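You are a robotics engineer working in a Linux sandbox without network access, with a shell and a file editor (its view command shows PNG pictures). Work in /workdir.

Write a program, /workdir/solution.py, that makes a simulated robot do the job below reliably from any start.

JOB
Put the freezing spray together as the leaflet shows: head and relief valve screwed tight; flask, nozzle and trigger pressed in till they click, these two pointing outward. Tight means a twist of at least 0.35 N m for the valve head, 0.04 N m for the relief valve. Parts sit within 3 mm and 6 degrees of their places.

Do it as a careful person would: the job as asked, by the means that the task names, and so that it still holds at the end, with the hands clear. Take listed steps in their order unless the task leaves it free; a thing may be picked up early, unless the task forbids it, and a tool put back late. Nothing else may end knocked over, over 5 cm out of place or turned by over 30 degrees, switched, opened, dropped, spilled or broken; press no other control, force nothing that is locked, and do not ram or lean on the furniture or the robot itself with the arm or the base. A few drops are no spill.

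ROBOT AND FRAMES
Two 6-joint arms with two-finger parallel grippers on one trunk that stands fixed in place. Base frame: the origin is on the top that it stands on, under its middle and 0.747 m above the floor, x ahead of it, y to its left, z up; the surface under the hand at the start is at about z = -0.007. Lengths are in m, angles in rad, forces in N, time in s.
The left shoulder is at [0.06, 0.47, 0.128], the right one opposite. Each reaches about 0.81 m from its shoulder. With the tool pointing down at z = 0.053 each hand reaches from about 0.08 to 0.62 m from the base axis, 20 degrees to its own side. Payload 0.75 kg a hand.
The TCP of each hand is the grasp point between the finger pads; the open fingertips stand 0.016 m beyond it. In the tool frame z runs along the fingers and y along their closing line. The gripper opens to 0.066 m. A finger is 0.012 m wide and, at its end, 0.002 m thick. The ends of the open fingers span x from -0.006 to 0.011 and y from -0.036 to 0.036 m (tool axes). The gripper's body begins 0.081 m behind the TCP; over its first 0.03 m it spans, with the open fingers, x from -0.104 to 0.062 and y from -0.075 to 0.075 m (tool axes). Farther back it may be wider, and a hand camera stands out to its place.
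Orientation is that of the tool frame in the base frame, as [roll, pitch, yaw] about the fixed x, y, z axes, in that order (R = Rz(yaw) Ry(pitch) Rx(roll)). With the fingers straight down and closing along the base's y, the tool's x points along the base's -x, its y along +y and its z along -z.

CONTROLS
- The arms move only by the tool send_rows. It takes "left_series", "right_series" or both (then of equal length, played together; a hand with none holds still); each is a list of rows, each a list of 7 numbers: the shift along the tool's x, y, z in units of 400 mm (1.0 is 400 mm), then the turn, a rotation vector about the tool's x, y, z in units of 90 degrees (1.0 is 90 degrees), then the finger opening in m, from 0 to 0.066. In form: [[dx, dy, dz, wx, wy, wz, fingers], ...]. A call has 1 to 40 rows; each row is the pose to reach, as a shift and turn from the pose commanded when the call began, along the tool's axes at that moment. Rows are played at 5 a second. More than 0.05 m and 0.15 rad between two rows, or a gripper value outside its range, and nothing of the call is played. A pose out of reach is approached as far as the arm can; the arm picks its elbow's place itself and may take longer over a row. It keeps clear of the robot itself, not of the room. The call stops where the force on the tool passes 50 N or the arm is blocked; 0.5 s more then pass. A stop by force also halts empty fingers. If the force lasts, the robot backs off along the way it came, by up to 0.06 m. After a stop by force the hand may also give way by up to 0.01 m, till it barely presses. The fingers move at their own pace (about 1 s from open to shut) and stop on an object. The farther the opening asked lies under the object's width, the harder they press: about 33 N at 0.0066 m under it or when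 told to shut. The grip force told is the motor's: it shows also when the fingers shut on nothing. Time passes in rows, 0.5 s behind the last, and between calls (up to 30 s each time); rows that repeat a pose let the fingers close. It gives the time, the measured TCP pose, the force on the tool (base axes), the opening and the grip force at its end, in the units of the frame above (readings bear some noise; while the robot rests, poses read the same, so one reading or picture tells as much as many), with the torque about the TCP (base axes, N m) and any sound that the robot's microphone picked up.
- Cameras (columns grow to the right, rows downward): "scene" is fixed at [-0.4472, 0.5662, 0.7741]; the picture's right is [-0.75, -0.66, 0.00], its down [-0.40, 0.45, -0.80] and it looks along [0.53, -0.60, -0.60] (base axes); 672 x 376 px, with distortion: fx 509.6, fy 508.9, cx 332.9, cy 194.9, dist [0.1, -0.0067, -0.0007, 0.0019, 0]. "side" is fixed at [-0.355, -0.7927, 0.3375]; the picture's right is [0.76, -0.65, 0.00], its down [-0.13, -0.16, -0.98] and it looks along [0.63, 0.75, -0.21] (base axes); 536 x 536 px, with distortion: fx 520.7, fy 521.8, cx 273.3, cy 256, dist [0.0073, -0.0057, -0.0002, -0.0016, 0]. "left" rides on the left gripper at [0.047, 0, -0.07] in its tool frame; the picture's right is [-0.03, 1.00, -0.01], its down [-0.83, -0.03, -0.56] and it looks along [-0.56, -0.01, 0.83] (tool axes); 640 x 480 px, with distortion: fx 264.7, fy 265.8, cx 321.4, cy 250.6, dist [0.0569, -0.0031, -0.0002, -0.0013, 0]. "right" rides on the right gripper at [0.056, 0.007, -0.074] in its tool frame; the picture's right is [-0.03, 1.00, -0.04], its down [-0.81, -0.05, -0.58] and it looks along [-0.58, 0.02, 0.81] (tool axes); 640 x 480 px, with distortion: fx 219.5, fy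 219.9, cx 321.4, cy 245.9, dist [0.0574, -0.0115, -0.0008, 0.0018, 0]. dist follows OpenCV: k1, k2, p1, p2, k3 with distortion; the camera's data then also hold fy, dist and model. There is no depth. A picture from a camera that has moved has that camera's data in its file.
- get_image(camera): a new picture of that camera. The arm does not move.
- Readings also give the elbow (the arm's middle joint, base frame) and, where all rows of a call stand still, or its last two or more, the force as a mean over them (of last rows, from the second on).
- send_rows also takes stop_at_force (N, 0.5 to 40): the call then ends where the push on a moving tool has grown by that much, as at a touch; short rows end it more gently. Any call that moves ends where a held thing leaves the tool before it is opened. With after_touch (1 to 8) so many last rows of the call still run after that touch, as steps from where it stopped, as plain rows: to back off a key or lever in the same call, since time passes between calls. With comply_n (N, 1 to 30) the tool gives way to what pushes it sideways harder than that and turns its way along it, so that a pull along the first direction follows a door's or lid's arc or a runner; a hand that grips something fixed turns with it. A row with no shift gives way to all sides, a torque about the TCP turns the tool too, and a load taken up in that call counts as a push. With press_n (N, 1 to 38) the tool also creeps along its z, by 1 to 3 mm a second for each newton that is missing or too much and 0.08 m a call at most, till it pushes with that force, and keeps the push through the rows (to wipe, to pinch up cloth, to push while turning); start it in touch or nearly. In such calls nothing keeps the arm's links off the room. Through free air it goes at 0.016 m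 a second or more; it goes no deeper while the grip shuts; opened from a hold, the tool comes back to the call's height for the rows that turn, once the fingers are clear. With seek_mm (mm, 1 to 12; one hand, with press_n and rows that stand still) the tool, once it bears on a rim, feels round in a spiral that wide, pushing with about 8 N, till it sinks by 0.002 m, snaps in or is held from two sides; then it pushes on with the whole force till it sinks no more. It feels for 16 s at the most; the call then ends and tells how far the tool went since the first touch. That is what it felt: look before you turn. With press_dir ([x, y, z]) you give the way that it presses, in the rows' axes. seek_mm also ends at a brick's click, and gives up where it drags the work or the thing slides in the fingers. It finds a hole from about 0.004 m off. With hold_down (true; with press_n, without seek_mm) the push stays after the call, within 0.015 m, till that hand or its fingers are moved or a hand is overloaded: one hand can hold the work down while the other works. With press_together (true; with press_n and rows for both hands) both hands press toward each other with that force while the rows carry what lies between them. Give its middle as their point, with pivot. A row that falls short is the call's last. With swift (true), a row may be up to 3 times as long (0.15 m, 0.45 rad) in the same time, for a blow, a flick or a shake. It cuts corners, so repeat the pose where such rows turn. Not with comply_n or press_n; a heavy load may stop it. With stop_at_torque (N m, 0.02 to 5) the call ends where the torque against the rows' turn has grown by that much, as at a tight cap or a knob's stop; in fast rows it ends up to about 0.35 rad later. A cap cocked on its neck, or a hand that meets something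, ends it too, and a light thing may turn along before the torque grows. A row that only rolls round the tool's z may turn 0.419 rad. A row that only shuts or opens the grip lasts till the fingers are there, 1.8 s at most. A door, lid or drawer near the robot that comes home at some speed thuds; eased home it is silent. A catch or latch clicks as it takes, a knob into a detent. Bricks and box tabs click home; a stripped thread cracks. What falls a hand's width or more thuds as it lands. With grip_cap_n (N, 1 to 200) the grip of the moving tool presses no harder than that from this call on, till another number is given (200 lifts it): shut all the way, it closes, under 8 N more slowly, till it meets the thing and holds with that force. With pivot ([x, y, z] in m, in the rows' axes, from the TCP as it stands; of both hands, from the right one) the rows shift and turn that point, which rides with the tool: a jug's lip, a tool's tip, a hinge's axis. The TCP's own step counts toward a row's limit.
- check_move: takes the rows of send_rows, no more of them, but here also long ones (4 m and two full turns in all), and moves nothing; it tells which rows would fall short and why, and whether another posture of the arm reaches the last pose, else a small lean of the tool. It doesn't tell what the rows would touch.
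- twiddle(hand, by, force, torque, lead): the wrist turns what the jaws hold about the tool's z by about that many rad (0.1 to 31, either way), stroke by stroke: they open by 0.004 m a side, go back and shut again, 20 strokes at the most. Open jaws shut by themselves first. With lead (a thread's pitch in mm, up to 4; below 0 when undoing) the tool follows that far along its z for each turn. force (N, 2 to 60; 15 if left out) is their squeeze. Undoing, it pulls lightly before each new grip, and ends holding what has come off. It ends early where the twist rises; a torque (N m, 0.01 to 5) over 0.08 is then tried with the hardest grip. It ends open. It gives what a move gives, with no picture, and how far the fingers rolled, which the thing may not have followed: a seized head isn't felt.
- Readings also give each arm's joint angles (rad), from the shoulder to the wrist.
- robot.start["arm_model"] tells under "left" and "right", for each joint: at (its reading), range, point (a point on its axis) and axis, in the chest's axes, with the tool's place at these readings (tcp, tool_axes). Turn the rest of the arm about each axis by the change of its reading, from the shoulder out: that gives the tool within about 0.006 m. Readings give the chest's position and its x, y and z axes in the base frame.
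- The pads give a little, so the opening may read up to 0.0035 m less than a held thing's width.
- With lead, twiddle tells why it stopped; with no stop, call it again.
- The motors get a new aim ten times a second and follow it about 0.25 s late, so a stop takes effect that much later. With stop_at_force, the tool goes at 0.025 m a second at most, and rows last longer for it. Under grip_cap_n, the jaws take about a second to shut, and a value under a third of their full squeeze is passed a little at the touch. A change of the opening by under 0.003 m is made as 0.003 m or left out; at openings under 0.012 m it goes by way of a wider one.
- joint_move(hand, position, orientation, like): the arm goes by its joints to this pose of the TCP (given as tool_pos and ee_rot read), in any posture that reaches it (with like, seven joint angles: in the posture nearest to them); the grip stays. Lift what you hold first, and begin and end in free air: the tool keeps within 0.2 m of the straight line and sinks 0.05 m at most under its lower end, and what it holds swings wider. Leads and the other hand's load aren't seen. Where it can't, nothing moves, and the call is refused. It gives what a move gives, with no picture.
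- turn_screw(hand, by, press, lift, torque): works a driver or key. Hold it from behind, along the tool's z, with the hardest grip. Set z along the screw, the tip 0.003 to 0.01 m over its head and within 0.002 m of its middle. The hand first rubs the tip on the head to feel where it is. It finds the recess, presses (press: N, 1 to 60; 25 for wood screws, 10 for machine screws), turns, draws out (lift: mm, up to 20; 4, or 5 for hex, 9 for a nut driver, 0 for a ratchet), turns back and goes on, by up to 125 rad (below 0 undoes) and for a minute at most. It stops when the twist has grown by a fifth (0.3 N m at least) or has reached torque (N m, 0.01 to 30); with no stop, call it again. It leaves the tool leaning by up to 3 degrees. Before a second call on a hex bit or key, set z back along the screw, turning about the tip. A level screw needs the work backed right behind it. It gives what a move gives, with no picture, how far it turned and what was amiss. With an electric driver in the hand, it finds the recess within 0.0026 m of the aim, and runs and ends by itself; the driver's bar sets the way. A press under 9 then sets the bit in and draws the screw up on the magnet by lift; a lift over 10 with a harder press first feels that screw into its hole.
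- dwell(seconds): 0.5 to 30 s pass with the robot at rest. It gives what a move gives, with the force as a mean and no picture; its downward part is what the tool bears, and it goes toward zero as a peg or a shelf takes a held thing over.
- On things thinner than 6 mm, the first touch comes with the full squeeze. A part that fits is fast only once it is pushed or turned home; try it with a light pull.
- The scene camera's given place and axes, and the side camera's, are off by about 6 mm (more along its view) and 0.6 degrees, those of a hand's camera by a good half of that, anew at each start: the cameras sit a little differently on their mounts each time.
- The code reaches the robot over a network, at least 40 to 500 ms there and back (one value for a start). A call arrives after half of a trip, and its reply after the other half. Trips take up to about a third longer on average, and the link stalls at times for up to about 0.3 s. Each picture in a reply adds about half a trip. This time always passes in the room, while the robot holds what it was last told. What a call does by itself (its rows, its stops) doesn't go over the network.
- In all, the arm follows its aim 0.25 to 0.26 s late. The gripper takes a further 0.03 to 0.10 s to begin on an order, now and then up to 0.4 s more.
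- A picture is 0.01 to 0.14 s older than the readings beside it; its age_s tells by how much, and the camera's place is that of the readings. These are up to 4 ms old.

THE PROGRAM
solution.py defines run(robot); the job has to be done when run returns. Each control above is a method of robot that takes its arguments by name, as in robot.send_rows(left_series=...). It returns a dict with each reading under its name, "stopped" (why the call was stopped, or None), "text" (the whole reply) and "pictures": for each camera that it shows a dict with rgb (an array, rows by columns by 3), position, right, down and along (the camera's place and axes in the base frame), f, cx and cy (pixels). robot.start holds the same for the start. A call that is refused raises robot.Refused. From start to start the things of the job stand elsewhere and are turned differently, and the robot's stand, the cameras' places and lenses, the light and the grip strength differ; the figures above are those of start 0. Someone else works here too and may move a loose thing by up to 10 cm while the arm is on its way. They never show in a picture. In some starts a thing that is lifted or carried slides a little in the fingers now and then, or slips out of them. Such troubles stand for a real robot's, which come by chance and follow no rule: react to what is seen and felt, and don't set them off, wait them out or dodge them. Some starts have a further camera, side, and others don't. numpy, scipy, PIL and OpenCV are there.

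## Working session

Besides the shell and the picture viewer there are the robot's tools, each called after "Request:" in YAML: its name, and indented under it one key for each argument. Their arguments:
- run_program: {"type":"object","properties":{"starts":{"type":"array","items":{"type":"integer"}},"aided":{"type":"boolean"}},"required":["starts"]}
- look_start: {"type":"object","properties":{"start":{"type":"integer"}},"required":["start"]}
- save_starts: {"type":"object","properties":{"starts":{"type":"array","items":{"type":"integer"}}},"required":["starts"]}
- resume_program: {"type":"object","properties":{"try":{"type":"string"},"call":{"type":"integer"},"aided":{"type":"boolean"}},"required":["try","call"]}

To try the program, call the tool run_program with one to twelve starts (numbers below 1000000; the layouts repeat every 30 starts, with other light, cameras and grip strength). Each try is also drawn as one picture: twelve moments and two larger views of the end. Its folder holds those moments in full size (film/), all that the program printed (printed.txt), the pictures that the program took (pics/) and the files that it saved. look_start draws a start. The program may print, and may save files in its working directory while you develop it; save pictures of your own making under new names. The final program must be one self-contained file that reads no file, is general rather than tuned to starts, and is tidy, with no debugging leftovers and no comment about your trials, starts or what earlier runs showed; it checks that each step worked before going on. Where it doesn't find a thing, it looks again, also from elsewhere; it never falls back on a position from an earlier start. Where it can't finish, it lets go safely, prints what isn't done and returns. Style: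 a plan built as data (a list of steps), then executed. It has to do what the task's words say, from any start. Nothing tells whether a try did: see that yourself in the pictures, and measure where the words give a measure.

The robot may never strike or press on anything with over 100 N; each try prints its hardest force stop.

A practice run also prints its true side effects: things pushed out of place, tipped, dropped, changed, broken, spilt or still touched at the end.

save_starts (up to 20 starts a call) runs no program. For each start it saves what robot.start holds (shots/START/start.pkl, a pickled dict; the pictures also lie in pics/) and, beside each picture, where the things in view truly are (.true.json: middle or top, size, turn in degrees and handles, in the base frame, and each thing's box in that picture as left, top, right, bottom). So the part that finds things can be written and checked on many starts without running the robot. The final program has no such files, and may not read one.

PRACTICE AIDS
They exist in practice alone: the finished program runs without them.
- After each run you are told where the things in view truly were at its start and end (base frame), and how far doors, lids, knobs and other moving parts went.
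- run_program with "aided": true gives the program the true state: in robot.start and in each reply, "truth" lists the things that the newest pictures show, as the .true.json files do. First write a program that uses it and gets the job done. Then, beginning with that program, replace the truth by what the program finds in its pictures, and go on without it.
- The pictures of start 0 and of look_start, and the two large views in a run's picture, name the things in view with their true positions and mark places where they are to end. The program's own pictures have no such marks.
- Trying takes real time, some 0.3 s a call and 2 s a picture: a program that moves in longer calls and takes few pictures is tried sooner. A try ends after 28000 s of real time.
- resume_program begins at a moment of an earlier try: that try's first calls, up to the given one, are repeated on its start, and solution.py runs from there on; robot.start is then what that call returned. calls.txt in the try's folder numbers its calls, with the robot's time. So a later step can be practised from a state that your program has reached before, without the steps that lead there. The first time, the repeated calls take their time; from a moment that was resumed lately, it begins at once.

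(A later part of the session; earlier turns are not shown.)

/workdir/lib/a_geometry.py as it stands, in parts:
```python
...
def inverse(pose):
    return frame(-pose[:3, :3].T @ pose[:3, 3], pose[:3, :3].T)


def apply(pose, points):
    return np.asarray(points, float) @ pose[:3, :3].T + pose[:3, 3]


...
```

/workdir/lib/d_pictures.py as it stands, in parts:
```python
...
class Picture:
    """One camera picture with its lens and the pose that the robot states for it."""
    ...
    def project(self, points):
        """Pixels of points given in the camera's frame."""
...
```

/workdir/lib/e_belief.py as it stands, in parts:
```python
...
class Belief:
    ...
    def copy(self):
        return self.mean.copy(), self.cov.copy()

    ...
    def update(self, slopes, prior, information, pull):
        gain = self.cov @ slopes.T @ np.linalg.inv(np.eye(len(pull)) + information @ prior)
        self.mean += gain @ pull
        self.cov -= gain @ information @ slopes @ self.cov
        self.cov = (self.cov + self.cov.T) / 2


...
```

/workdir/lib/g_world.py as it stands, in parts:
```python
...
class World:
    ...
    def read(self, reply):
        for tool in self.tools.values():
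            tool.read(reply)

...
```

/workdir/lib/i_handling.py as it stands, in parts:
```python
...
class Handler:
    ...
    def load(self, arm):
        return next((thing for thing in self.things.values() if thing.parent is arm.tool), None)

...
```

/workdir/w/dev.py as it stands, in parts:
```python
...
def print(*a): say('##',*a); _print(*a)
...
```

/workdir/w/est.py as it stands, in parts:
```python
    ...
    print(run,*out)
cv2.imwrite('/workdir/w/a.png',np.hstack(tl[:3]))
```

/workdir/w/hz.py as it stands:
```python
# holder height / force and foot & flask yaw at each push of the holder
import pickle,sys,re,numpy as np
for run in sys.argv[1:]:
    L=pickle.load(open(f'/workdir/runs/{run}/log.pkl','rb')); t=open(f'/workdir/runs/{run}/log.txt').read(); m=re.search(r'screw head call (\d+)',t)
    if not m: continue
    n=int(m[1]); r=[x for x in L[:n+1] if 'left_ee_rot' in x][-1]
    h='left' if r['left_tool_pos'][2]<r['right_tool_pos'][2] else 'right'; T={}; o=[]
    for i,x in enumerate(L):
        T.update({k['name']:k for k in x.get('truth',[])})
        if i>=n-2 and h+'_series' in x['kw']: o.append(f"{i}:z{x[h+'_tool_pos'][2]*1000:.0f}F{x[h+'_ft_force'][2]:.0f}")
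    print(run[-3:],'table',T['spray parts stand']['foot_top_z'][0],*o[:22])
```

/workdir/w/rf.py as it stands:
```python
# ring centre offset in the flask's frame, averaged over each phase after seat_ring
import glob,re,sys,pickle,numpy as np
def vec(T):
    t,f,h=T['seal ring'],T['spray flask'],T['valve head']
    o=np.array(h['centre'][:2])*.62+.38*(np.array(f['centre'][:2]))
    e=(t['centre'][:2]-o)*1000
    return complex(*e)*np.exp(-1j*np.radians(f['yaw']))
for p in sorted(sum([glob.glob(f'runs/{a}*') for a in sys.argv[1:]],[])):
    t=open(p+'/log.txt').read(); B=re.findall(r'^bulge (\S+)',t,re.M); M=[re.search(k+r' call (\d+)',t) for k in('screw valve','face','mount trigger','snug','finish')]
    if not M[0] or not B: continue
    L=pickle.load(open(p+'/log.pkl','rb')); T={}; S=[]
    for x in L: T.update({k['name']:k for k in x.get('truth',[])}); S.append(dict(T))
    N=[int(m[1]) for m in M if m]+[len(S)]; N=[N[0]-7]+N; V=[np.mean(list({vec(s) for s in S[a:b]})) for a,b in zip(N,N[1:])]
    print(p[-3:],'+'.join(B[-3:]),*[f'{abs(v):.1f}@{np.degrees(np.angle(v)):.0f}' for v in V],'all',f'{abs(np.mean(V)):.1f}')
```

```bash
cd /workdir && export OMP_NUM_THREADS=1 OPENBLAS_NUM_THREADS=1; cat > w/rb.py <<'E'
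# gather the ring views: picture, camera, head pose, truth
import glob,re,sys,pickle,os,numpy as np,cv2
G={'__name__':'builtins'}
for f in sorted(glob.glob('/workdir/lib/*.py')): exec(compile(open(f).read(),f,'exec'),G)
def views(p):
    t=open(p+'/log.txt').read(); L=pickle.load(open(p+'/log.pkl','rb')); FI=pickle.load(open(p+'/fits.pkl','rb'))
    F={c:sorted(glob.glob(f'{p}/pics/*_{c}.png'),key=lambda f:int(os.path.basename(f).split('_')[0])) for c in('left','right','scene','side')}; T={}; S=[]
    for r in L:
        T.update({k['name']:k for k in r.get('truth',[])}); S.append(dict(T))
        for c,q in r.get('pictures',{}).items(): q['file']=F[c].pop(0) if F[c] else None
    out=[]; rnd=0; n=None
    for l in t.split('\n'):
        m=re.match(r'    fit (\d+)\w head',l)
        if m: n=int(m[1])
        if l.startswith('turn head 0'): rnd+=1
        m=re.match(r'bulge (\S+) \((\S+), (\S+),',l)
        if m:
            f=next(f for f in FI if f['n']==n and f['bodies'][0][0]=='head')
            out.append(dict(run=p[-3:],rnd=rnd,fit=f,pic=L[n]['pictures'][f['side']],bulge=float(m[1]),off=float(m[2]),dir=float(m[3]),truth=S[n]))
    return out
if __name__=='__main__':
    V=sum([views(p) for p in sorted(sum([glob.glob(f'/workdir/runs/{a}*') for a in sys.argv[1:]],[])) if 'bulge' in open(p+'/log.txt').read() and '238' not in p],[])
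    pickle.dump(V,open('/workdir/w/ringviews.pkl','wb')); print(len(V))
E
python w/rb.py 081 085 092; sed -n 1,75p lib/d_pictures.py
```

```text
227


# ---------------------------------------------------------------- pictures

def ramp(value, low, high):
    return np.clip((value - low) / (high - low), 0, 1)


def likeness(colour, rgb):
    """How well pixels fit a named colour, from 0 to 1."""
    r, g, b = np.moveaxis(np.log(rgb + 8), -1, 0)
    light = ramp(rgb.max(-1), 35, 70)
    return {
        "black": lambda: ramp(rgb.max(-1), 125, 85),
        "blue": lambda: ramp(b - r, 0.3, 0.55),
        "red": lambda: ramp(r - g, 0.3, 0.55),
        "orange": lambda: ramp(r - g, 0.18, 0.33) * ramp(r - b, 0.4, 0.65),
        "green": lambda: ramp(g - r, 0.15, 0.35),
        "brass": lambda: ramp(g - b, 0.15, 0.36) * ramp(r - g, 0.55, 0.38),
        "steel": lambda: light,
        "mirror": lambda: light,
        "white": lambda: light,
    }[colour]()


def remap(image, pixels):
    flat = pixels.reshape(len(pixels), -1, 2).astype(np.float32)
    found = cv2.remap(image, flat, None, cv2.INTER_LINEAR, borderMode=cv2.BORDER_REPLICATE)
    return found.reshape(pixels.shape[:-1] + image.shape[2:])


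class Picture:
    """One camera picture with its lens and the pose that the robot states for it."""

    def __init__(self, data, cast=1.0):
        self.rgb = cv2.GaussianBlur(np.divide(data["rgb"], cast, dtype=np.float32), (0, 0), 0.7)
        self.size = np.array(self.rgb.shape[1::-1])
        axes = np.array([data["right"], data["down"], data["along"]]).T
        self.stated = frame(data["position"], Rotation.from_matrix(axes).as_matrix())
        self.focal = np.array([data["f"], data.get("fy", data["f"])])
        self.centre = np.array([data["cx"], data["cy"]])
        self.dist = data.get("dist", np.zeros(5))

    def project(self, points):
        """Pixels of points given in the camera's frame."""
        k1, k2, p1, p2, k3 = self.dist
        x, y = np.moveaxis(points[..., :2] / np.maximum(points[..., 2:], 1e-4), -1, 0)
        r2 = np.minimum(x * x + y * y, 3.5)
        radial = 1 + r2 * (k1 + r2 * (k2 + r2 * k3))
        xy, xx, yy = (np.clip(v, -3.5, 3.5) for v in (x * y, x * x, y * y))
        bent = np.stack([x * radial + 2 * p1 * xy + p2 * (r2 + 2 * xx),
                         y * radial + 2 * p2 * xy + p1 * (r2 + 2 * yy)], -1)
        return bent * self.focal + self.centre

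    def contains(self, pixels, margin=4):
        return np.all((pixels > margin) & (pixels < self.size - 1 - margin), axis=-1)

    @cached_property
    def edges(self):
        """How clear an edge each pixel lies on, for each of eight directions."""
        gx, gy = (cv2.transform(cv2.Sobel(self.rgb, -1, i, 1 - i, scale=1 / 8), np.eye(3) - 0.13)
                  for i in (1, 0))
        xx, xy, yy = (np.einsum("ijk,ijk->ij", u, v) for u, v in ((gx, gx), (gx, gy), (gy, gy)))
        angle = np.arange(8, dtype=np.float32)[:, None, None] * (np.pi / 4)
        slope = np.sqrt(abs((xx + yy) / 2 + (xx - yy) / 2 * np.cos(angle) + xy * np.sin(angle)))
        slope = np.maximum(slope - 1.5 * np.roll(slope, 4, 0), 0)
        return (255 * slope ** 2 / (slope ** 2 + 9)).astype(np.uint8)

    @lru_cache(maxsize=8)
    def edge_maps(self, colour):
        """The edges beside this colour with their directions stacked, in ever halved sizes."""
        near = cv2.dilate(likeness(colour, self.rgb), np.ones((5, 5)))
        maps = [np.vstack(self.edges * near).astype(np.uint8)]
        for _ in range(4):
            maps.append(cv2.pyrDown(cv2.dilate(maps[-1], np.ones((3, 3))) // 2 + maps[-1] // 2))
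```

```bash
cd /workdir && export OMP_NUM_THREADS=1 OPENBLAS_NUM_THREADS=1; cat > /tmp/t2.py <<'E'
import sys; sys.path.insert(0,'/workdir/w')
from rb import *; globals().update({k:v for k,v in G.items() if not k.startswith('__')})
V=pickle.load(open('/workdir/w/ringviews.pkl','rb'))
def crop(v):
    f=v['fit']; rgb=cv2.imread(v['pic']['file'])[...,::-1]; P=Picture(dict(v['pic'],rgb=rgb)); H=f['bodies'][0][1]
    c=P.project(apply(inverse(f['camera']),H[:3,3])); s=2.4
    im=cv2.warpAffine(rgb[...,::-1],np.array([[s,0,160-s*c[0]],[0,s,130-s*c[1]]]),(320,240),flags=cv2.INTER_CUBIC)[::-1,::-1].copy()
    cv2.putText(im,f"{v['run']} r{v['rnd']} b{v['bulge']} o{v['off']}",(2,14),0,.5,(0,255,255),1); return im
last=lambda r:[v for v in V if v['run']==r][-3:]
first=lambda r:[v for v in V if v['run']==r and v['rnd']==[v for v in V if v['run']==r][0]['rnd']]
S=last('214')+last('213')[2:]+first('234')[-1:]+first('201')[-1:]+last('234')[-1:]+last('216')[1:2]
T=[crop(v) for v in S]; cv2.imwrite('/workdir/w/a.png',np.vstack([np.hstack(T[:4]),np.hstack(T[4:8])]))
E
python /tmp/t2.py
```

```text
(no output)
```

View /workdir/w/a.png

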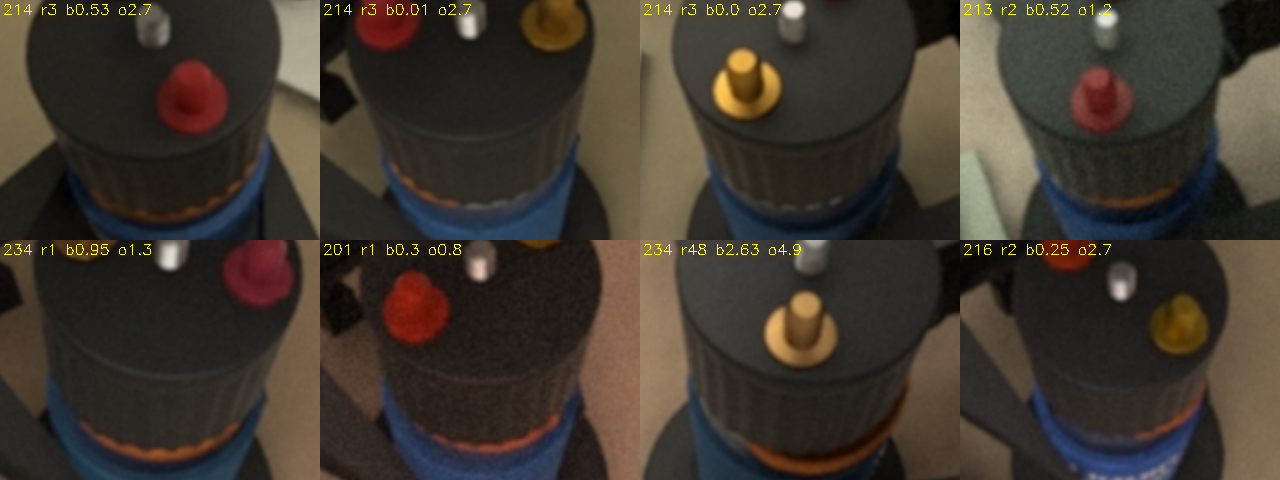

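```bash
cd /workdir; grep -n "^==\|^##\|^search\|^true\|^in hand\|stopped" runs/092_start212/log.txt | sed -n '12,60p' | cut -c1-190
```

```text
25:== 1 set_foot call 21 real 305 k 0.963
48:in hand foot swing 0 [-0.1 -0.1  0.4] [ 0.6 -0.1] op -0.7
64:== 2 mount flask call 48 real 367 k 0.963
90:in hand flask swing -0 [0.1 0.  0.6] [0.3 0.2] op -0.9
91:  68 t126.3  {left: 9} [203.6   9.7 162.4] F [-2.8, 8.8, -5.1] T [-0.4, -0.11, -0.03] op0.0 g21.0 stopped in row 8 (left hand): the held thing left the tool; the commanded pose is now the
94:true flask[-113.1  147.6  -17.7]y9t90
95:## Setback (press the flask into the foot): stopped in row 8 (left hand): the held thing left the tool; the commanded pose is now the measured one
96:== None recover call 70 real 396 k 0.962
100:search flask 1 False [  2.5  -0.4 120.4] -0 <flask [0.312, 0.06, 0.023] y-97.0 t90 z[-0.01, 0.055]>
101:search flask 1 False [  2.5  -0.4 120.4] -0 <flask [0.312, 0.06, 0.023] y-97.0 t90 z[-0.01, 0.055]>
102:== 2 mount flask call 74 real 402 k 0.962
112:search flask 8 False [  2.5  -0.4 120.4] -0 <flask [0.312, 0.06, 0.023] y-97.0 t90 z[-0.01, 0.055]>
113:search flask 8 False [  2.5  -0.4 120.4] -0 <flask [0.312, 0.06, 0.023] y-97.0 t90 z[-0.01, 0.055]>
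114:search flask 8 False [  2.5  -0.4 120.4] -0 <flask [0.312, 0.06, 0.023] y-97.0 t90 z[-0.01, 0.055]>
127:search flask 10 False [  2.5  -0.4 120.4] -0 <flask [0.312, 0.06, 0.023] y-97.0 t90 z[-0.01, 0.055]>
128:search flask 10 False [  2.5  -0.4 120.4] -0 <flask [0.312, 0.06, 0.023] y-97.0 t90 z[-0.01, 0.055]>
129:search flask 10 True [259.   63.2  13.6] 84 <flask [0.312, 0.06, 0.023] y-97.0 t90 z[-0.01, 0.055]>
153:in hand flask swing 83 [-25.8   0.4 -18. ] [-55.3   0.1] op 12.6
247:in hand flask swing 0 [-2.1  0.  -0.3] [ 1.1 -0.3] op -1.2
258:true flask[0.7 1.2 0.3]y-119t1
259:## Setback (press the flask into the foot): the spray is not where it was
260:== None recover call 217 real 808 k 0.962
263:search foot 1 False [144.4  -9.7   0. ] 0 <foot [0.179, 0.058, 0.054] y-106.0 t2 z[0.04, 0.069]>
264:== 2 mount flask call 220 real 813 k 0.962
270:search foot 4 False [144.4  -9.7   0. ] 0 <foot [0.173, 0.381, 0.107] y-106.0 t1 z[0.093, 0.12]>
276:search foot 5 False [144.4  -9.7   0. ] 0 <foot [0.173, 0.381, 0.106] y-106.0 t1 z[0.093, 0.12]>
277:true flask[-1.  -0.3  0.3]y-119t1
278:## Setback (press the flask into the foot): not found: foot
279:== None recover call 239 real 858 k 0.962
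283:search foot 1 False [144.4  -9.7   0. ] 0 <foot [0.173, 0.381, 0.106] y-106.0 t1 z[0.093, 0.12]>
284:== 2 mount flask call 243 real 867 k 0.962
289:search foot 4 False [144.4  -9.7   0. ] 0 <foot [0.172, 0.381, 0.106] y-106.0 t1 z[0.093, 0.12]>
295:search foot 5 False [144.4  -9.7   0. ] 0 <foot [0.172, 0.381, 0.106] y-106.0 t1 z[0.093, 0.12]>
296:true flask[-1.2  0.7  0.3]y-119t1
297:## Setback (press the flask into the foot): not found: foot
298:== None recover call 261 real 909 k 0.962
302:search foot 1 False [144.4  -9.7   0. ] 0 <foot [0.172, 0.381, 0.106] y-106.0 t1 z[0.093, 0.119]>
303:== None give_up call 265 real 919 k 0.962
317:## Not done: press the flask into the foot; slide the sleeve over the flask; make sure of the dip tube on the stand; make sure of the nozzle on the stand; make sure of the trigger on the
318:## 278 calls, 943 s, cpu 276 s
```

```bash
cd /workdir && sed -n 176,262p lib/g_world.py
```

```text
        _, thing.parent, thing.nominal, belief = best
        self.belief.restore(belief)
        return belief is not before

    def locate(self, thing, views):
        """Search the views for a thing that stands on the table or on the stand."""
        name, stand, level = thing.name, self.things["stand"], self.table.pose[2, 3]
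        turn = [0, 0, 0 if thing.round else 16]
        span, sigmas = spread([27, 27, 0], turn), spread([15, 15, 0.3], turn)
        if thing is stand:
            span = spread([22, 22, 0], [0, 0, 8])
            places = [pose @ frame(-np.multiply(RESTS[guide], [1, 1, 0]) * self.mm)
                      for guide in ("ring", "valve") if self.things[guide].parent is self.table
                      for pose in all_turns(frame([*self.things[guide].pose[:2, 3], level]), 24)]
            if stand.parent:
                places += [shifted(stand.pose, [x, y, 0])
                           for x, y in product(np.linspace(-0.08, 0.08, 5), repeat=2)]
        elif name in ("tube", "nozzle", "trigger"):
            rest = stand.pose @ frame(np.multiply(RESTS[name], self.mm))
            places = all_turns(rest, 1 if thing.round else 12) if stand.parent else []
            sigmas = spread([8, 8, 1], [3, 3, turn[2]])
            if self.search(thing, views, self.table, places, span, sigmas):
                return True
            places = [shifted(place, [x, y, 0]) for place in places
                      for x, y in product((-0.045, 0, 0.045), repeat=2)]
        else:
            tiles = self.tiles(0)
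            if name in RESTS:
                tiles, sigmas[2] = self.tiles(0.01), 0.006
            elif stand.parent:
                tiles = [tile for tile in tiles if not self.floor_under(tile)]
            places = [pose for tile in tiles for pose in all_turns(tile, 1 if thing.round else 12)]
        return self.search(thing, views, self.table, places, span, sigmas)

    def locate_fallen(self, thing, views):
        """Search the views for a thing that lies on its side."""
        sides = [frame(0 * Z, rot(way * np.pi / 2 * X)) for way in (1, -1)[:2 - thing.round]]
        sides += [frame(-0.008 * Z, rot(30 * DEG * Y))] * (thing.name == "nozzle")  # on hub and tip
        places = [pose @ side for tile in self.tiles(0.011) for pose in all_turns(tile, 18)
                  for side in sides]
        return self.search(thing, views, self.table, places, spread([27, 27, 0], [4, 4, 11]),
                           spread([12, 12, 6], [8, 8, 12]))

    def tiles(self, height):
        return [frame([x, y, self.table.pose[2, 3] + height])
                for x, y in product(np.arange(-0.08, 0.45, 0.05), np.arange(-0.5, 0.51, 0.05))]

    def floor_under(self, pose, rim=np.zeros((1, 3))):
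        """How high the stand's plate or bars lie under a rim of points at a pose, in mm."""
        stand = self.body(self.things["stand"])
        points = stand.local(apply(pose, rim * self.mm)) * [1, 1, 0]
        return max([top for top in (8, 15.9)
                    if stand.shape.blocks(points + (top - 1) * Z, points + (top + 1) * Z).any()],
                   default=0)

    def relief(self, tool, *but):
        """What stands in a hand's way."""
        robot = [TRUNK]
        for other in self.tools.values():
            robot += [Body(SHOULDER_SHAPE, frame(other.shoulder))] + [other.body()] * (other is not tool)
        return Relief(robot + self.bodies(*but), self.table.pose[2, 3])


class Relief:
    """How high things stand over each spot of the table."""

    CELL, CELLS = 0.002, 700

    def __init__(self, bodies, floor):
        heights = np.full((self.CELLS, self.CELLS), floor, np.float32)
        solids = [body.world(solid.points) for body in bodies for solid in body.shape.solids]
        for points in sorted(solids, key=lambda points: points[:, 2].max()):
            cv2.fillConvexPoly(heights, cv2.convexHull(self.cells(points)), points[:, 2].max())
        self.widened = {0: heights}

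    def cells(self, points):
        return np.clip(points[:, :2] / self.CELL + self.CELLS / 2, 0, self.CELLS - 1).astype(np.int32)

    def lack(self, points, margin):
        """How far each point would have to rise to top everything within a margin of it."""
        if margin not in self.widened:
            size = 2 * round(margin / self.CELL) + 1
            disc = cv2.getStructuringElement(cv2.MORPH_ELLIPSE, (size, size))
            self.widened[margin] = cv2.dilate(self.widened[0], disc)
        column, row = self.cells(points).T
        return self.widened[margin][row, column] - points[:, 2]
```

```bash
cd /workdir && sed -n '129,258p' runs/092_start212/log.txt | grep -v "joint_move" | sed 's/ T \[.*\] op/ op/' | awk '!/^    fit/ || /flask|foot/' | cut -c1-120 | sed 's/  */ /g'
```

```text
search flask 10 True [259. 63.2 13.6] 84 <flask [0.312, 0.06, 0.023] y-97.0 t90 z[-0.01, 0.055]>
 114 t248.9 {right: 6} [ 171. -373.3 219.7] F [-8.3, -4.2, -7.4] op66.0 g0.2
 115 t253.3 {left: 18} [337.6 55.6 101.1] F [-16.2, 19.6, -5.4] op66.0 g0.0
 fit 116l flask sup0.76 seen1.00 len657 m1.4 [-1.9 2.1 3.5 -0. 1.7 -0.8]
 117 t255.3 {left: 4} [335. 55.8 62.3] F [4.5, -7.2, 7.7] op57.9 g0.1
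 fit 118l flask sup0.70 seen0.85 len750 m1.3 [-0.6 -0.1 0.2 0.4 0.2 0. ]
 119 t257.0 {left: 3} [335.3 55.8 57.7] F [2.5, -4.2, 7.9] op57.9 g0.0
 120 t258.1 {left: 2} [334.6 55.4 57.3] F [3.5, -3.1, 7.2] op57.9 g0.1
 121 t259.2 {left: 2} [334. 56.3 56. ] F [3.7, -5.4, 7.0] op57.9 g0.1
 122 t260.2 {left: 2} [334. 56.3 56. ] F [-5.6, 6.8, 5.2] op57.9 g0.0
 123 t261.3 {left: 2} [334. 56.3 56. ] F [-4.3, 5.8, 6.5] op57.9 g0.1
 124 t262.4 {left: 2} [334. 56.3 55.9] F [-3.3, 6.8, 7.3] op57.9 g0.1
 125 t263.5 {left: 2} [333.2 55.8 52.6] F [-7.3, 9.7, 3.1] op57.9 g0.0
 126 t265.1 {left: 5} [332.3 56.2 32.9] F [-0.3, -0.6, 6.4] op57.9 g0.1
 fit 127l flask sup0.66 seen0.80 len895 m0.8 [-0.1 0. 0.1 -0.1 0.2 -0. ]
 128 t266.6 {left: 2} [332.6 55.3 29.5] F [3.2, -5.3, 7.5] op57.9 g0.0
 129 t267.7 {left: 2} [332. 55.9 25.3] F [-9.2, 12.1, 4.8] op57.9 g0.1
sink left -3.6 False
 130 t269.2 {left: 4} [332.5 55.3 25. ] F [-0.1, 0.2, 0.9] op45.0 g31.0
 fit 131l flask sup0.73 seen0.79 len943 m0.6 [ 0.1 -0.4 0.1 0.1 0.8 -0. ]
 fit 131l flask sup0.72 seen0.79 len944 m0.5 [ 0.1 -0.5 0. 0.1 0.7 -0. ]
 fit 131l flask sup0.72 seen0.79 len944 m0.5 [ 0.1 -0.5 0. 0.1 0.7 -0. ]
 132 t271.8 {left: 6} [331.3 58.2 39.4] F [-0.8, 3.0, -10.4] op45.0 g31.4
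 fit 133l flask sup0.75 seen0.79 len940 m0.6 [ 0.1 -0. -0. 0. 0.1 0. ]
in hand flask swing 83 [-25.8 0.4 -18. ] [-55.3 0.1] op 12.6
 134 t276.4 {left: 18} [203.5 5. 203.3] F [-0.9, 1.9, -9.8] op45.0 g30.7
 fit 135l flask sup0.77 seen0.79 len945 m0.9 [-0. 0.2 0.1 0. -0. -0. ]
 fit 135l foot sup0.79 seen0.49 len279 m0.7 [ 0.5 -0.3 0.2 0.1 0.1 0. ]
 136 t280.5 {left: 14} [202.1 304.7 303.2] F [5.0, -9.7, 5.7] op45.0 g31.0
 fit 137l flask sup0.78 seen0.79 len946 m1.5 [-0. 0.4 0. 0. -0. -0.1]
 fit 137l flask sup0.78 seen0.79 len922 m1.1 [-0. 0.7 -0. -0.1 -0. -0.1]
 fit 137l flask sup0.78 seen0.79 len922 m1.1 [-0. 0.7 -0. -0.1 -0. -0.1]
 152 t298.6 {left: 10} [126.9 11.3 141.6] F [1.4, -1.5, 5.6] op45.0 g31.0
 fit 153l flask sup0.82 seen0.79 len924 m1.5 [-0.1 -0.3 -0.3 -0.2 0. 0. ]
 fit 153l flask sup0.80 seen0.79 len934 m0.9 [-0. -0.5 -0.6 -0.5 0. 0. ]
 fit 153l flask sup0.80 seen0.79 len934 m0.9 [-0. -0.5 -0.6 -0.5 0. 0. ]
 154 t301.1 {left: 6} [122.6 -8. 111.9] F [-2.5, 11.8, 4.3] op45.0 g30.7
 fit 155l flask sup0.76 seen0.79 len935 m0.3 [ 0. 0.1 -0. 0. -0. 0. ]
 156 t302.6 {left: 2} [122.3 -9.3 106.1] F [0.8, 1.8, 1.5] op45.0 g30.6
 157 t303.6 {left: 2} [120.8 -8.7 104.8] F [0.7, -7.5, -10.8] op45.0 g30.5
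 158 t304.7 {left: 2} [121.1 -9. 106.8] F [3.1, -3.2, -11.4] op45.0 g31.1
 fit 159l flask sup0.77 seen0.79 len935 m0.5 [ 0. 0. -0.1 -0. 0. -0. ]
 160 t306.2 {left: 2} [121.5 -9. 103.7] F [-2.9, 4.6, 4.2] op45.0 g30.6
 161 t307.3 {left: 2} [122.4 -10. 106.7] F [2.2, -6.0, -0.4] op45.0 g30.7
 162 t308.4 {left: 2} [120.9 -9.8 106.3] F [1.1, -3.9, -3.8] op45.0 g30.9
 163 t309.4 {left: 2} [121.1 -9.5 105.8] F [1.6, -2.4, -3.1] op45.0 g30.4
 164 t310.5 {left: 2} [120.8 -9.5 101.5] F [2.2, -3.0, 5.4] op45.0 g31.0
 165 t311.6 {left: 2} [119.8 -9.2 98.1] F [0.0, -5.1, 6.0] op45.0 g31.0
 166 t312.7 {left: 2} [120.4 -9.3 94.3] F [1.5, -2.2, 5.7] op45.0 g31.2
 167 t313.7 {left: 2} [118.8 -8.9 90.2] F [0.4, -2.0, 3.6] op45.0 g31.3
 168 t314.8 {left: 2} [119.5 -8.6 86.9] F [-1.5, 5.2, 3.3] op45.0 g30.5
 169 t315.9 {left: 2} [118.9 -9.7 86.5] F [0.2, 0.5, 8.3] op45.0 g30.9
 170 t316.9 {left: 2} [118.2 -9.8 85.7] F [-0.9, 3.5, 11.9] op45.0 g30.3 heard: snap
sink left -0.5 True
 fit 171l flask sup0.75 seen0.79 len937 m1.6 [-0. 0.4 -0.1 0.2 0. 0. ]
 fit 171l flask sup0.76 seen0.79 len932 m0.6 [-0. 0.9 -0.1 0.6 0. 0. ]
 fit 171l flask sup0.76 seen0.79 len932 m0.6 [-0. 0.9 -0.1 0.6 0. 0. ]
 172 t319.1 {left: 4} [117.9 -9.1 81.9] F [0.1, 0.8, -7.3] op57.9 g0.1
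 173 t321.4 {left: 8} [123. 28.1 93.8] F [3.2, -13.2, -8.8] op57.9 g0.1
 174 t323.5 {left: 7} [126.5 28.3 152.7] F [-1.3, 0.6, -10.8] op57.9 g0.1
 175 t326.2 {left: 10} [140.2 32.3 342.3] F [-1.4, -1.7, -7.6] op57.9 g0.1
stood flask[ 0. 0. -0.7]y-119t0
 190 t345.3 {left: 14} [143.9 -15.1 206.7] F [-2.8, 24.1, -11.0] op66.0 g0.1
 fit 191l foot sup0.76 seen0.57 len376 m1.3 [-1.7 1.5 0.8 0.1 0.1 0. ]
 fit 191l flask sup0.85 seen0.89 len465 m0.7 [ 0.8 0.2 -1.3 -0.2 -0.5 -0. ]
 192 t348.4 {left: 5} [143.3 -14.8 163.3] F [3.8, -24.5, 5.3] op48.0 g0.1
 fit 193l flask sup0.89 seen0.88 len555 m0.9 [-0.5 -0. -0.5 0. 0.3 0.1]
 194 t350.0 {left: 3} [143.1 -14.7 156.2] F [2.8, -24.0, 5.9] op48.0 g0.0
 195 t351.0 {left: 2} [142.6 -14.3 156.2] F [-2.0, 9.2, -5.5] op48.0 g0.1
 196 t352.7 {left: 5} [143.5 -14.5 133.8] F [0.3, -4.6, 6.0] op48.0 g0.0
 fit 197l flask sup0.84 seen0.86 len660 m1.2 [-0.9 -0.4 0.2 -0. 0.2 -0.1]
 198 t354.3 {left: 2} [142.6 -14.6 129.6] F [-1.6, 11.7, -0.7] op48.0 g0.1
 199 t355.4 {left: 2} [142.7 -14.4 130.6] F [-0.6, 6.0, -7.8] op48.0 g0.0
 200 t356.4 {left: 2} [142. -15.5 130.3] F [-1.0, 4.5, -3.4] op48.0 g0.0
 201 t357.5 {left: 2} [141.9 -15.2 130.3] F [-0.5, -0.3, -2.2] op48.0 g0.1
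 202 t358.6 {left: 2} [141.9 -15.2 130.3] F [1.4, -8.8, 1.3] op48.0 g0.0
 203 t359.6 {left: 2} [141.9 -15.2 130.3] F [1.4, -9.8, 1.9] op48.0 g0.1
 204 t360.7 {left: 2} [141.9 -15.2 130.3] F [1.2, -9.3, 0.9] op48.0 g0.1
 205 t361.8 {left: 2} [141.5 -12.1 130.2] F [-2.3, 13.4, -6.1] op48.0 g0.1
 206 t363.3 {left: 4} [141.8 -12.2 130.1] F [2.3, -14.3, 5.7] op31.2 g31.3
 fit 207l flask sup0.79 seen0.78 len612 m0.2 [ 0.1 -0.1 -0. -0.1 -0. 0. ]
 fit 207l flask sup0.81 seen0.78 len612 m0.1 [ 0.1 -0.2 -0. -0.2 -0. 0. ]
 fit 207l flask sup0.81 seen0.78 len612 m0.1 [ 0.1 -0.2 -0. -0.2 -0. 0. ]
 208 t366.1 {left: 6} [142.6 -12. 150. ] F [-0.7, -0.7, -10.7] op31.2 g31.2
 fit 209l flask sup0.82 seen0.91 len678 m0.8 [ 0.1 -0.3 0. -0.2 -0. 0. ]
in hand flask swing 0 [-2.1 0. -0.3] [ 1.1 -0.3] op -1.2
 210 t368.0 {left: 3} [143.1 -12.1 158.2] F [0.2, 0.2, -7.9] op31.2 g31.2
 211 t369.9 {left: 6} [203.1 7.5 152.3] F [2.4, -11.6, -5.9] op31.2 g31.4
 fit 212l flask sup0.80 seen0.91 len678 m0.6 [ 0. -0.2 0.1 -0.1 -0. 0. ]
 fit 212l foot sup0.05 seen0.65 len449 m1.0 [ 0.4 -1.2 0.2 -0. -0. 0. ]
 fit 213l flask sup0.79 seen0.91 len678 m0.6 [ 0. -0.2 0.1 -0.1 -0. 0. ]
 fit 213l foot sup0.07 seen0.58 len391 m1.9 [ -3.3 -10.9 0.1 -0. 0. 0. ]
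 214 t372.2 {left: 3} [202.8 7.8 155.2] F [-2.7, 5.7, -12.2] op31.2 g31.2
 215 t374.1 {left: 6} [183.8 48.3 153.6] F [6.4, -22.0, 0.2] op31.2 g31.4
 fit 216l flask sup0.82 seen0.91 len678 m0.5 [ 0. -0.2 0.1 -0.1 -0. 0. ]
 fit 217l flask sup0.81 seen0.91 len678 m0.2 [ 0. -0.1 0. -0. -0. 0. ]
true flask[0.7 1.2 0.3]y-119t1
```

```bash
cd /workdir && for f in runs/08[15]*/log.txt runs/092*/log.txt; do awk '/^== /{s=$3" "$4} /heard:/{sub(/.*heard: /,""); print s": "$0}' $f; done | cut -c1-60 | sort | uniq -c; a=$(grep -n "^== 7" runs/092_start238/log.txt | tail -1 | cut -d: -f1); tail -n +$a runs/092_start238/log.txt | grep -n "^==\|^##\|^search\|^true\|^in hand\|stopped\|^seen\|^sink\|heard" | head -32 | cut -c1-190
```

```text
      2 lay_ring call: thud
     25 mount flask: snap
      7 mount nozzle: snap
     14 mount trigger: snap
      1 recover call: thud
      1 screw valve: pop
      1 screw valve: thud
      1 seat_ring call: pop
      1 seat_ring call: snap
      1 seat_ring call: thud, thud, thud, thud
1:== 7 lay_ring call 207 real 671 k 0.939
7:seen ring[-0.   0.8 -1. ]t9 / ring[ 8.5  1.1 24.1]y-103t0 
8:true
9:== 8 mount tube call 209 real 674 k 0.939
29:in hand tube swing 0 [0.4 0.3 0.3] [-12.2  -0.1] op -1.4
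75:sink left 2.0 False
85:seen tube[-0.1 -0.   1.7]t0 / tube[-5.1  0.2  1.7]y89t9 
86:true tube[-5.1  0.2  1.7]y89t9
87:== 9 mount head call 259 real 785 k 0.939
107:in hand head swing -0 [-0.4 -0.1 -0.7] [0.7 0.3] op -0.6
139:sink left 3.2 False
155:seen head[0. 0. 7.]t0 / head[18.9  9.7 -4.7]y43t47 {'head'}
156:true head[18.9  9.7 -4.7]y43t47
157:## Setback (set the valve head on the neck): the head does not show in its place
158:== None recover call 306 real 890 k 0.940
162:search head 1 False [  0.    0.  109.7] -130 <head [0.107, 0.03, 0.138] y147.0 t47 z[0.101, 0.175]>
163:search head 1 False [  0.    0.  109.7] -130 <head [0.107, 0.03, 0.138] y147.0 t47 z[0.101, 0.175]>
164:== 9 mount head call 310 real 898 k 0.940
175:search head 8 True [121.4  14.4 122.6] 148 <head [0.107, 0.03, 0.138] y147.0 t47 z[0.101, 0.175]>
197:sink left -2.2 False
204:in hand head swing 41 [ 7.8 -0.1 -8.5] [-54.8  -0.5] op -0.2
259:sink left 8.1 False
283:sink left 3.1 False
337:in hand head swing -120 [ 1.  -0.1  1.1] [9.3 0.1] op 0.1
372:sink left -0.8 False
380:seen head[ 0.2 -0.7  6.8]t0 / head[0.  0.  6.3]y30t0 
381:true head[0.  0.  6.3]y30t0
382:== 10 steady call 488 real 1356 k 0.940
404:true
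405:== 11 screw head call 503 real 1393 k 0.940
501:true head[ 8.5 14.7 -4.7]y-65t37
502:## Setback (screw the valve head tight): the fingers missed the head
```

```bash
cd /workdir && a=$(grep -n "^== 7" runs/092_start238/log.txt | head -1 | cut -d: -f1);  b=$(grep -n "^== 8" runs/092_start238/log.txt | head -1 | cut -d: -f1); sed -n "$a,${b}p" runs/092_start238/log.txt | sed 's/ F \[.*\] op/ op/' | awk '!/^    fit/ || /ring/' | cut -c1-170 | sed 's/  */ /g'; cat w/pv.py
```

```text
== 7 lay_ring call 182 real 597 k 0.940
 183 t321.2 {left: 24} [101.4 150.4 93.1] op65.7 g0.2
 fit 184l ring sup0.93 seen0.75 len290 m0.5 [ 0.6 -0.3 0.2 -0. 0. 0. ]
 185 t324.4 {left: 5} [101.3 149.5 51.3] op53.8 g0.1
 fit 186l ring sup0.96 seen1.00 len489 m1.3 [-0.1 -0.2 1.1 -0. 0. 0. ]
 187 t326.5 {left: 3} [101.2 149.3 43.6] op53.8 g0.1
 188 t328.4 {left: 5} [102. 148.8 21.8] op53.8 g0.0
 fit 189l ring sup0.93 seen1.00 len636 m0.3 [ 0. 0.2 0.1 -0. 0. 0. ]
 190 t330.3 {left: 2} [102.1 148.4 19.8] op53.8 g0.1
 191 t331.6 {left: 2} [101.1 148.2 19.2] op53.8 g0.0
 192 t332.9 {left: 2} [101.2 149.7 18.6] op53.8 g0.1
 193 t334.6 {left: 4} [101. 149.3 18.6] op37.0 g0.1
 fit 194l ring sup0.35 seen0.63 len427 m3.5 [-2.4 1.5 -2.4 0.1 0.6 0. ]
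 fit 194l ring sup0.71 seen0.78 len509 m1.4 [-0.5 -0.2 0.1 -0.8 -2.6 -1.2]
 fit 194l ring sup0.76 seen1.00 len654 m0.7 [-0.4 -0.2 0.7 -0.2 -0.9 -0.1]
 fit 194l ring sup0.66 seen1.00 len671 m5.2 [-0.6 -0.4 4.6 1.4 9.2 0.4]
 fit 194l ring sup0.28 seen0.75 len485 m3.0 [ 1.2 2.2 -1.4 0.3 3.8 0.2]
 fit 194l ring sup0.76 seen1.00 len654 m0.7 [-0.4 -0.2 0.7 -0.2 -0.9 -0.1]
 fit 194l ring sup0.76 seen1.00 len654 m0.7 [-0.4 -0.2 0.7 -0.2 -0.9 -0.1]
 195 t338.1 {left: 6} [101.1 151.1 40.1] op37.0 g0.3
 196 t339.8 {left: 4} [100.9 151.3 40.2] op33.0 g0.1
 fit 197l ring sup0.06 seen0.92 len582 m1.0 [-0. -0.1 -0.4 -0. 0. -0.1]
 fit 197l ring sup0.19 seen0.90 len575 m2.0 [-0.9 0.4 -0.8 -0.1 -0.4 0.2]
 fit 197l ring sup0.20 seen0.92 len583 m2.5 [-1.4 0.2 -0.9 -0. 0.5 0.1]
 fit 197l ring sup0.25 seen0.96 len615 m3.7 [-1.6 0.8 -1.3 0.1 0.3 0.2]
 fit 197l ring sup0.25 seen1.00 len651 m1.8 [ 1. 0.1 0.3 -0. -0.3 0.1]
 fit 197l ring sup0.25 seen0.96 len615 m3.7 [-1.6 0.8 -1.3 0.1 0.3 0.2]
 fit 197l ring sup0.50 seen0.88 len466 m4.0 [ 5.8 0.2 -12.8 1. 10.8 1. ]
 fit 197l ring sup0.49 seen0.87 len470 m3.0 [ 4.9 -0.1 -8.4 2.4 18.6 1.7]
 fit 197l ring sup0.49 seen0.92 len503 m2.5 [ 4.2 -0.2 -4.5 3.8 24. 1.7]
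 fit 197l ring sup0.52 seen1.00 len560 m3.1 [ 3.4 -0.1 -0.2 5.6 29.2 3.5]
 fit 197l ring sup0.52 seen1.00 len560 m3.1 [ 3.4 -0.1 -0.2 5.6 29.2 3.5]
 fit 197l ring sup0.52 seen1.00 len560 m3.1 [ 3.4 -0.1 -0.2 5.6 29.2 3.5]
in hand ring swing 84 [ 0.1 0.2 -1.2] [-9.2 -1.4] op -3.7
 198 t344.0 {left: 3} [101.2 152.5 40.9] op33.0 g0.3
 199 t350.2 {left: 26} [110.7 74.7 150.7] op33.0 g0.3
 fit 200l ring sup0.50 seen1.00 len557 m1.7 [ 0. 0.1 -0.3 0. 0.1 0.7]
 fit 200l ring sup0.46 seen0.86 len465 m3.1 [-1.2 -0.4 -1.9 0.4 -3. -0.4]
 fit 200l ring sup0.56 seen0.87 len457 m3.9 [-1.3 -0.4 -1.7 1.6 -4.7 -0. ]
 fit 200l ring sup0.58 seen0.93 len483 m4.8 [-1.6 -0.8 -2. 1.8 -5.9 0.3]
 fit 200l ring sup0.51 seen1.00 len561 m1.3 [ 0. 0.1 -0.4 -0.2 0.2 0.8]
 fit 200l ring sup0.58 seen0.93 len483 m4.8 [-1.6 -0.8 -2. 1.8 -5.9 0.3]
 fit 200l ring sup0.58 seen0.93 len483 m4.8 [-1.6 -0.8 -2. 1.8 -5.9 0.3]
 201 t354.3 {left: 7} [123.8 14.6 154.3] op33.0 g0.5
 fit 202l ring sup0.26 seen0.93 len486 m0.9 [-0.1 0.1 0.1 -0.1 -0.1 -0.1]
 fit 202l ring sup0.21 seen0.85 len453 m3.1 [-0.6 -0.4 1.8 -1.1 0.9 -0.1]
 fit 202l ring sup0.29 seen0.86 len448 m3.5 [-1.1 -0.6 1.8 -0.9 0.7 0.1]
 fit 202l ring sup0.32 seen0.94 len483 m3.4 [-1.1 -0.6 1.7 -0.6 0.4 0.4]
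 fit 202l ring sup0.25 seen1.00 len518 m3.2 [-0.2 -0.3 2.2 -0.3 0.1 0.5]
 fit 202l ring sup0.32 seen0.94 len483 m3.4 [-1.1 -0.6 1.7 -0.6 0.4 0.4]
 fit 202l ring sup0.31 seen0.84 len448 m2.7 [-5.7 -2.4 -3.6 -6. 11.9 1. ]
 fit 202l ring sup0.30 seen0.86 len448 m2.1 [-4. -1.7 -1.6 -3.5 8. 2.4]
 fit 202l ring sup0.37 seen0.94 len486 m1.7 [-0.7 -0.3 2.2 -0.5 0.1 2.8]
 fit 202l ring sup0.36 seen1.00 len516 m2.0 [ 1.9 0.7 5.5 2.5 -4.1 2.6]
 fit 202l ring sup0.37 seen0.94 len486 m1.7 [-0.7 -0.3 2.2 -0.5 0.1 2.8]
 fit 202l ring sup0.37 seen0.94 len486 m1.7 [-0.7 -0.3 2.2 -0.5 0.1 2.8]
 203 t358.4 {left: 4} [123.8 14.5 154.5] op53.8 g0.0
true
## Setback (lay the seal ring round the neck): the ring does not show in the fingers
== None recover call 203 real 667 k 0.940
 204 t360.1 {left: 4, grip_cap_n: 200} [123.8 14.5 154.5] op53.8 g0.1
 205 t362.1 {left: 6} [123.6 14.6 167.6] op53.8 g0.0
 206 t363.8 {left: 4} [123.8 14.5 167.8] op66.0 g0.0
search ring 1 True [124.2 18.9 114. ] -95 <ring [0.119, 0.022, 0.116] yNone tNone z0.13>
== 7 lay_ring call 207 real 671 k 0.939
 208 t368.4 {left: 14} [109.6 103.2 167.4] op66.0 g0.1
 fit 209l ring sup0.76 seen0.30 len82 m1.1 [ 0.9 -0. -1.1 -6.1 -7.3 -0.1]
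seen ring[-0. 0.8 -1. ]t9 / ring[ 8.5 1.1 24.1]y-103t0 
true
== 8 mount tube call 209 real 674 k 0.939
# pv.py run cols crop(1/0) n...   pictures by log index
exec(open('/workdir/w/ld.py').read())
L,_,_=load('/workdir/runs/'+sys.argv[1]); cols=int(sys.argv[2]); crop=float(sys.argv[3]); tl=[]
for n in sys.argv[4:]:
    if ':' in n: r,n=n.split(':'); L=load('/workdir/runs/'+r)[0]
    im=cv2.imread(list(L[int(n)]['pictures'].values())[-1]['file'])[::-1,::-1]; w,h=int(320*crop),int(240*crop); cy=min(280,480-h)
    im=cv2.resize((255*(im[cy-h:cy+h,320-w:320+w]/255)**.75).astype(np.uint8),(400,300),interpolation=cv2.INTER_AREA if crop>.75 else cv2.INTER_CUBIC); cv2.putText(im,n,(5,18),0,.55,(0,255,255),1); tl.append(im)
sheet(tl,cols)
```

```bash
cd /workdir && export OMP_NUM_THREADS=1 OPENBLAS_NUM_THREADS=1; python w/pv.py 092_start238 3 0.5 194 197 200 202 207 209
```

```text
(no output)
```

View /workdir/w/a.png

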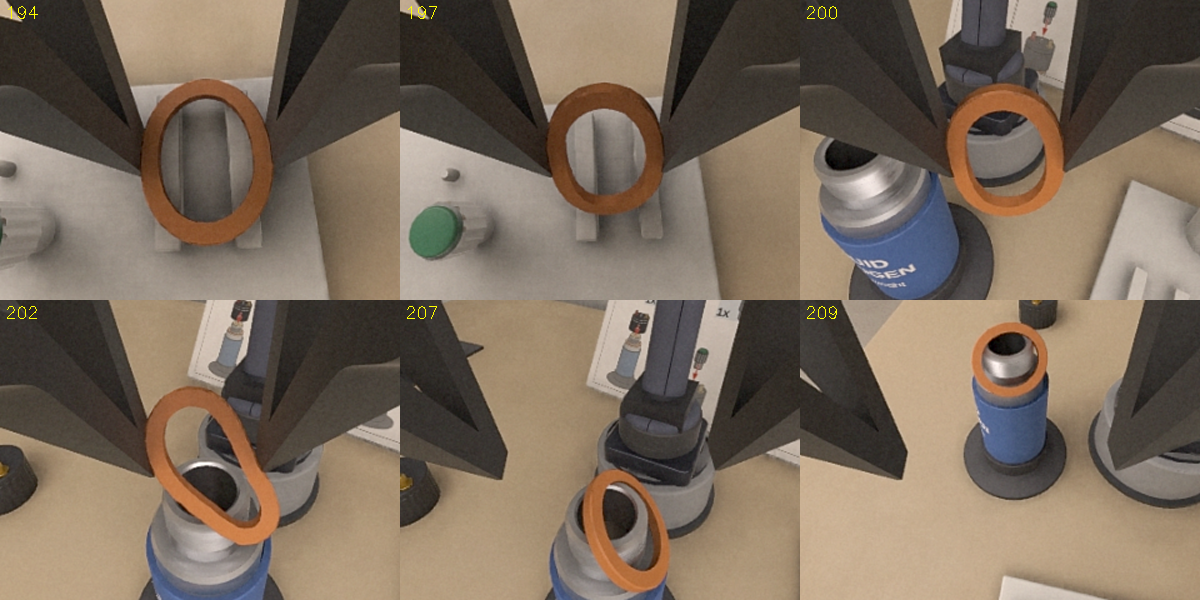

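```bash
cd /workdir && export OMP_NUM_THREADS=1 OPENBLAS_NUM_THREADS=1; f=runs/092_start239/log.txt; grep -n "^==\|^##" $f | tail -n +12 | cut -c1-100; a=$(grep -n "^== 12" $f | head -1 | cut -d: -f1); tail -n +$a $f | grep "^turn\|^bulge" | head -150 | sed -E 's/turn head ([-0-9]+): ([-0-9]+) hold ([-0-9]+) head.*\]y([-0-9]+)t.*\] y([-0-9]+).*/\1:\2h\3,\4,\5/' | tr '\n' ' '; python w/hz.py 092_start239
```

```text
518:== 11 screw head call 355 real 871 k 0.984
644:== 12 seat_ring call 420 real 1326 k 0.984
1108:## Setback (see that the head has not squeezed the seal ring out): the head does not come tight
1109:== None recover call 668 real 2942 k 0.984
1114:== 12 seat_ring call 672 real 2957 k 0.984
1954:== 13 screw valve call 1128 real 6629 k 0.985
2287:== 14 face call 1301 real 7489 k 0.985
2343:== 15 mount trigger call 1337 real 7641 k 0.985
2514:## Setback (press the trigger on, pointing outward): the trigger caught on its way in
2515:== None recover call 1453 real 7946 k 0.985
2519:== 15 mount trigger call 1456 real 7956 k 0.985
2673:## Setback (press the trigger on, pointing outward): the trigger caught on its way in
2674:== None recover call 1565 real 8500 k 0.985
2678:== 15 mount trigger call 1568 real 8517 k 0.985
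2818:## Setback (press the trigger on, pointing outward): the trigger caught on its way in
2819:== None recover call 1662 real 8852 k 0.985
2823:== 15 mount trigger call 1665 real 8865 k 0.985
2975:## Setback (press the trigger on, pointing outward): the trigger caught on its way in
2976:== None recover call 1771 real 9322 k 0.985
2980:== None give_up call 1774 real 9334 k 0.985
3003:## Not done: press the trigger on, pointing outward; press the nozzle on, pointing outward; che
3004:## 1796 calls, 9402 s, cpu 238 s
bulge 0.00 (4.0, 0, 169.0) bulge 0.00 (4.0, 0, 169.0) bulge 1.52 (4.0, 0, 169.0) 0:-1h8,169,179 -38:-16h11,-154,179 30:31h10,-178,179 2:23h9,-179,179 2:25h10,-180,179 2:26h10,179,179 2:20h11,178,179 2:25h10,178,179 2:22h10,176,179 2:19h12,176,179 2:19h10,175,179 2:19h11,175,178 2:20h12,174,178 2:22h12,173,178 2:27h11,173,178 2:21h11,171,178 2:19h11,171,178 2:14h10,170,178 2:22h14,170,178 2:22h12,169,178 2:32h11,169,178 2:33h12,169,178 2:24h9,169,178 30:9h6,170,178 30:10h7,169,178 30:12h8,170,178 30:5h7,169,178 30:9h4,169,178 30:18h7,170,178 30:4h7,169,178 30:4h6,169,178 30:1h11,169,178 30:3h5,169,178 30:2h7,169,178 30:7h5,170,178 30:10h6,170,177 30:6h6,169,177 30:10h7,170,177 30:6h7,169,177 30:11h8,169,177 30:9h5,169,177 30:6h8,170,177 30:4h8,169,177 30:7h7,170,177 30:8h5,169,177 30:12h6,169,177 30:7h7,169,177 30:15h4,169,177 30:12h5,169,177 30:19h6,169,177 30:17h6,169,177 30:4h13,169,177 30:4h11,169,177 30:9h10,169,177 30:3h10,170,177 30:4h10,169,177 30:4h9,169,177 30:4h9,169,177 30:4h10,169,177 30:9h10,170,177 30:1h10,169,177 30:6h9,169,177 30:14h10,169,177 30:4h10,169,177 30:6h10,169,177 30:6h10,169,177 30:4h10,169,177 30:9h11,169,177 30:3h10,170,177 30:7h10,169,177 30:4h10,169,177 30:4h10,169,177 30:3h10,169,177 30:3h10,169,177 0:3h9,169,177 2:17h7,169,177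 2:21h7,170,177 2:42h6,169,177 2:39h6,169,177 2:32h5,169,177 2:29h6,169,177 2:30h6,169,177 2:25h7,169,176 2:28h6,169,176 2:18h5,170,176 2:16h6,170,176 2:27h6,169,176 2:23h6,169,176 2:35h6,169,176 2:40h5,169,176 2:34h5,169,176 2:37h5,169,176 2:27h6,169,176 2:30h4,169,176 2:22h8,170,176 30:4h11,169,175 30:3h11,169,175 30:-1h5,170,175 0:-3h7,169,175 2:16h11,169,175 2:28h10,169,175 2:8h12,169,175 2:16h10,169,175 2:28h12,170,175 2:28h11,169,175 2:36h11,169,175 2:41h12,169,175 2:31h12,169,175 2:32h13,169,174 2:37h13,169,174 2:29h12,169,174 2:34h10,169,174 2:23h13,169,174 2:18h11,170,174 2:26h12,169,174 2:32h11,169,174 2:20h16,169,174 2:1h9,169,174 2:35h10,169,174 30:4h10,169,174 30:2h10,169,174 30:11h10,170,174 0:1h10,169,174 2:29h5,170,174 2:2h12,169,174 2:8h13,169,173 2:7h12,169,173 2:7h11,169,173 2:3h10,170,173 2:7h10,169,173 2:7h11,169,173 2:0h10,170,173 2:9h11,169,173 2:8h11,169,173 2:4h10,170,173 2:6h11,169,173 2:6h10,169,173 2:2h11,170,173 2:4h11,169,173 2:2h11,169,173 2:4h11,170,173 2:4h11,169,173 2:1h10,169,173 bulge 0.00 (3.4, -61, 169.0) bulge 0.90 (3.1, -72, 169.0) 0:-8h10,169,173 -38:-13h8,-154,173 239 table -0.007 353:z80F-4 354:z79F0 355:z79F7 411:z75F10 419:z72F12 442:z71F14 466:z71F12 575:z70F5 597:z70F12 611:z68F12 633:z74F12 645:z69F4 667:z74F9 669:z74F9 688:z69F8 712:z68F12 714:z61F5 715:z81F-13 716:z81F1 717:z81F-3 718:z79F-6 719:z80F-1
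```

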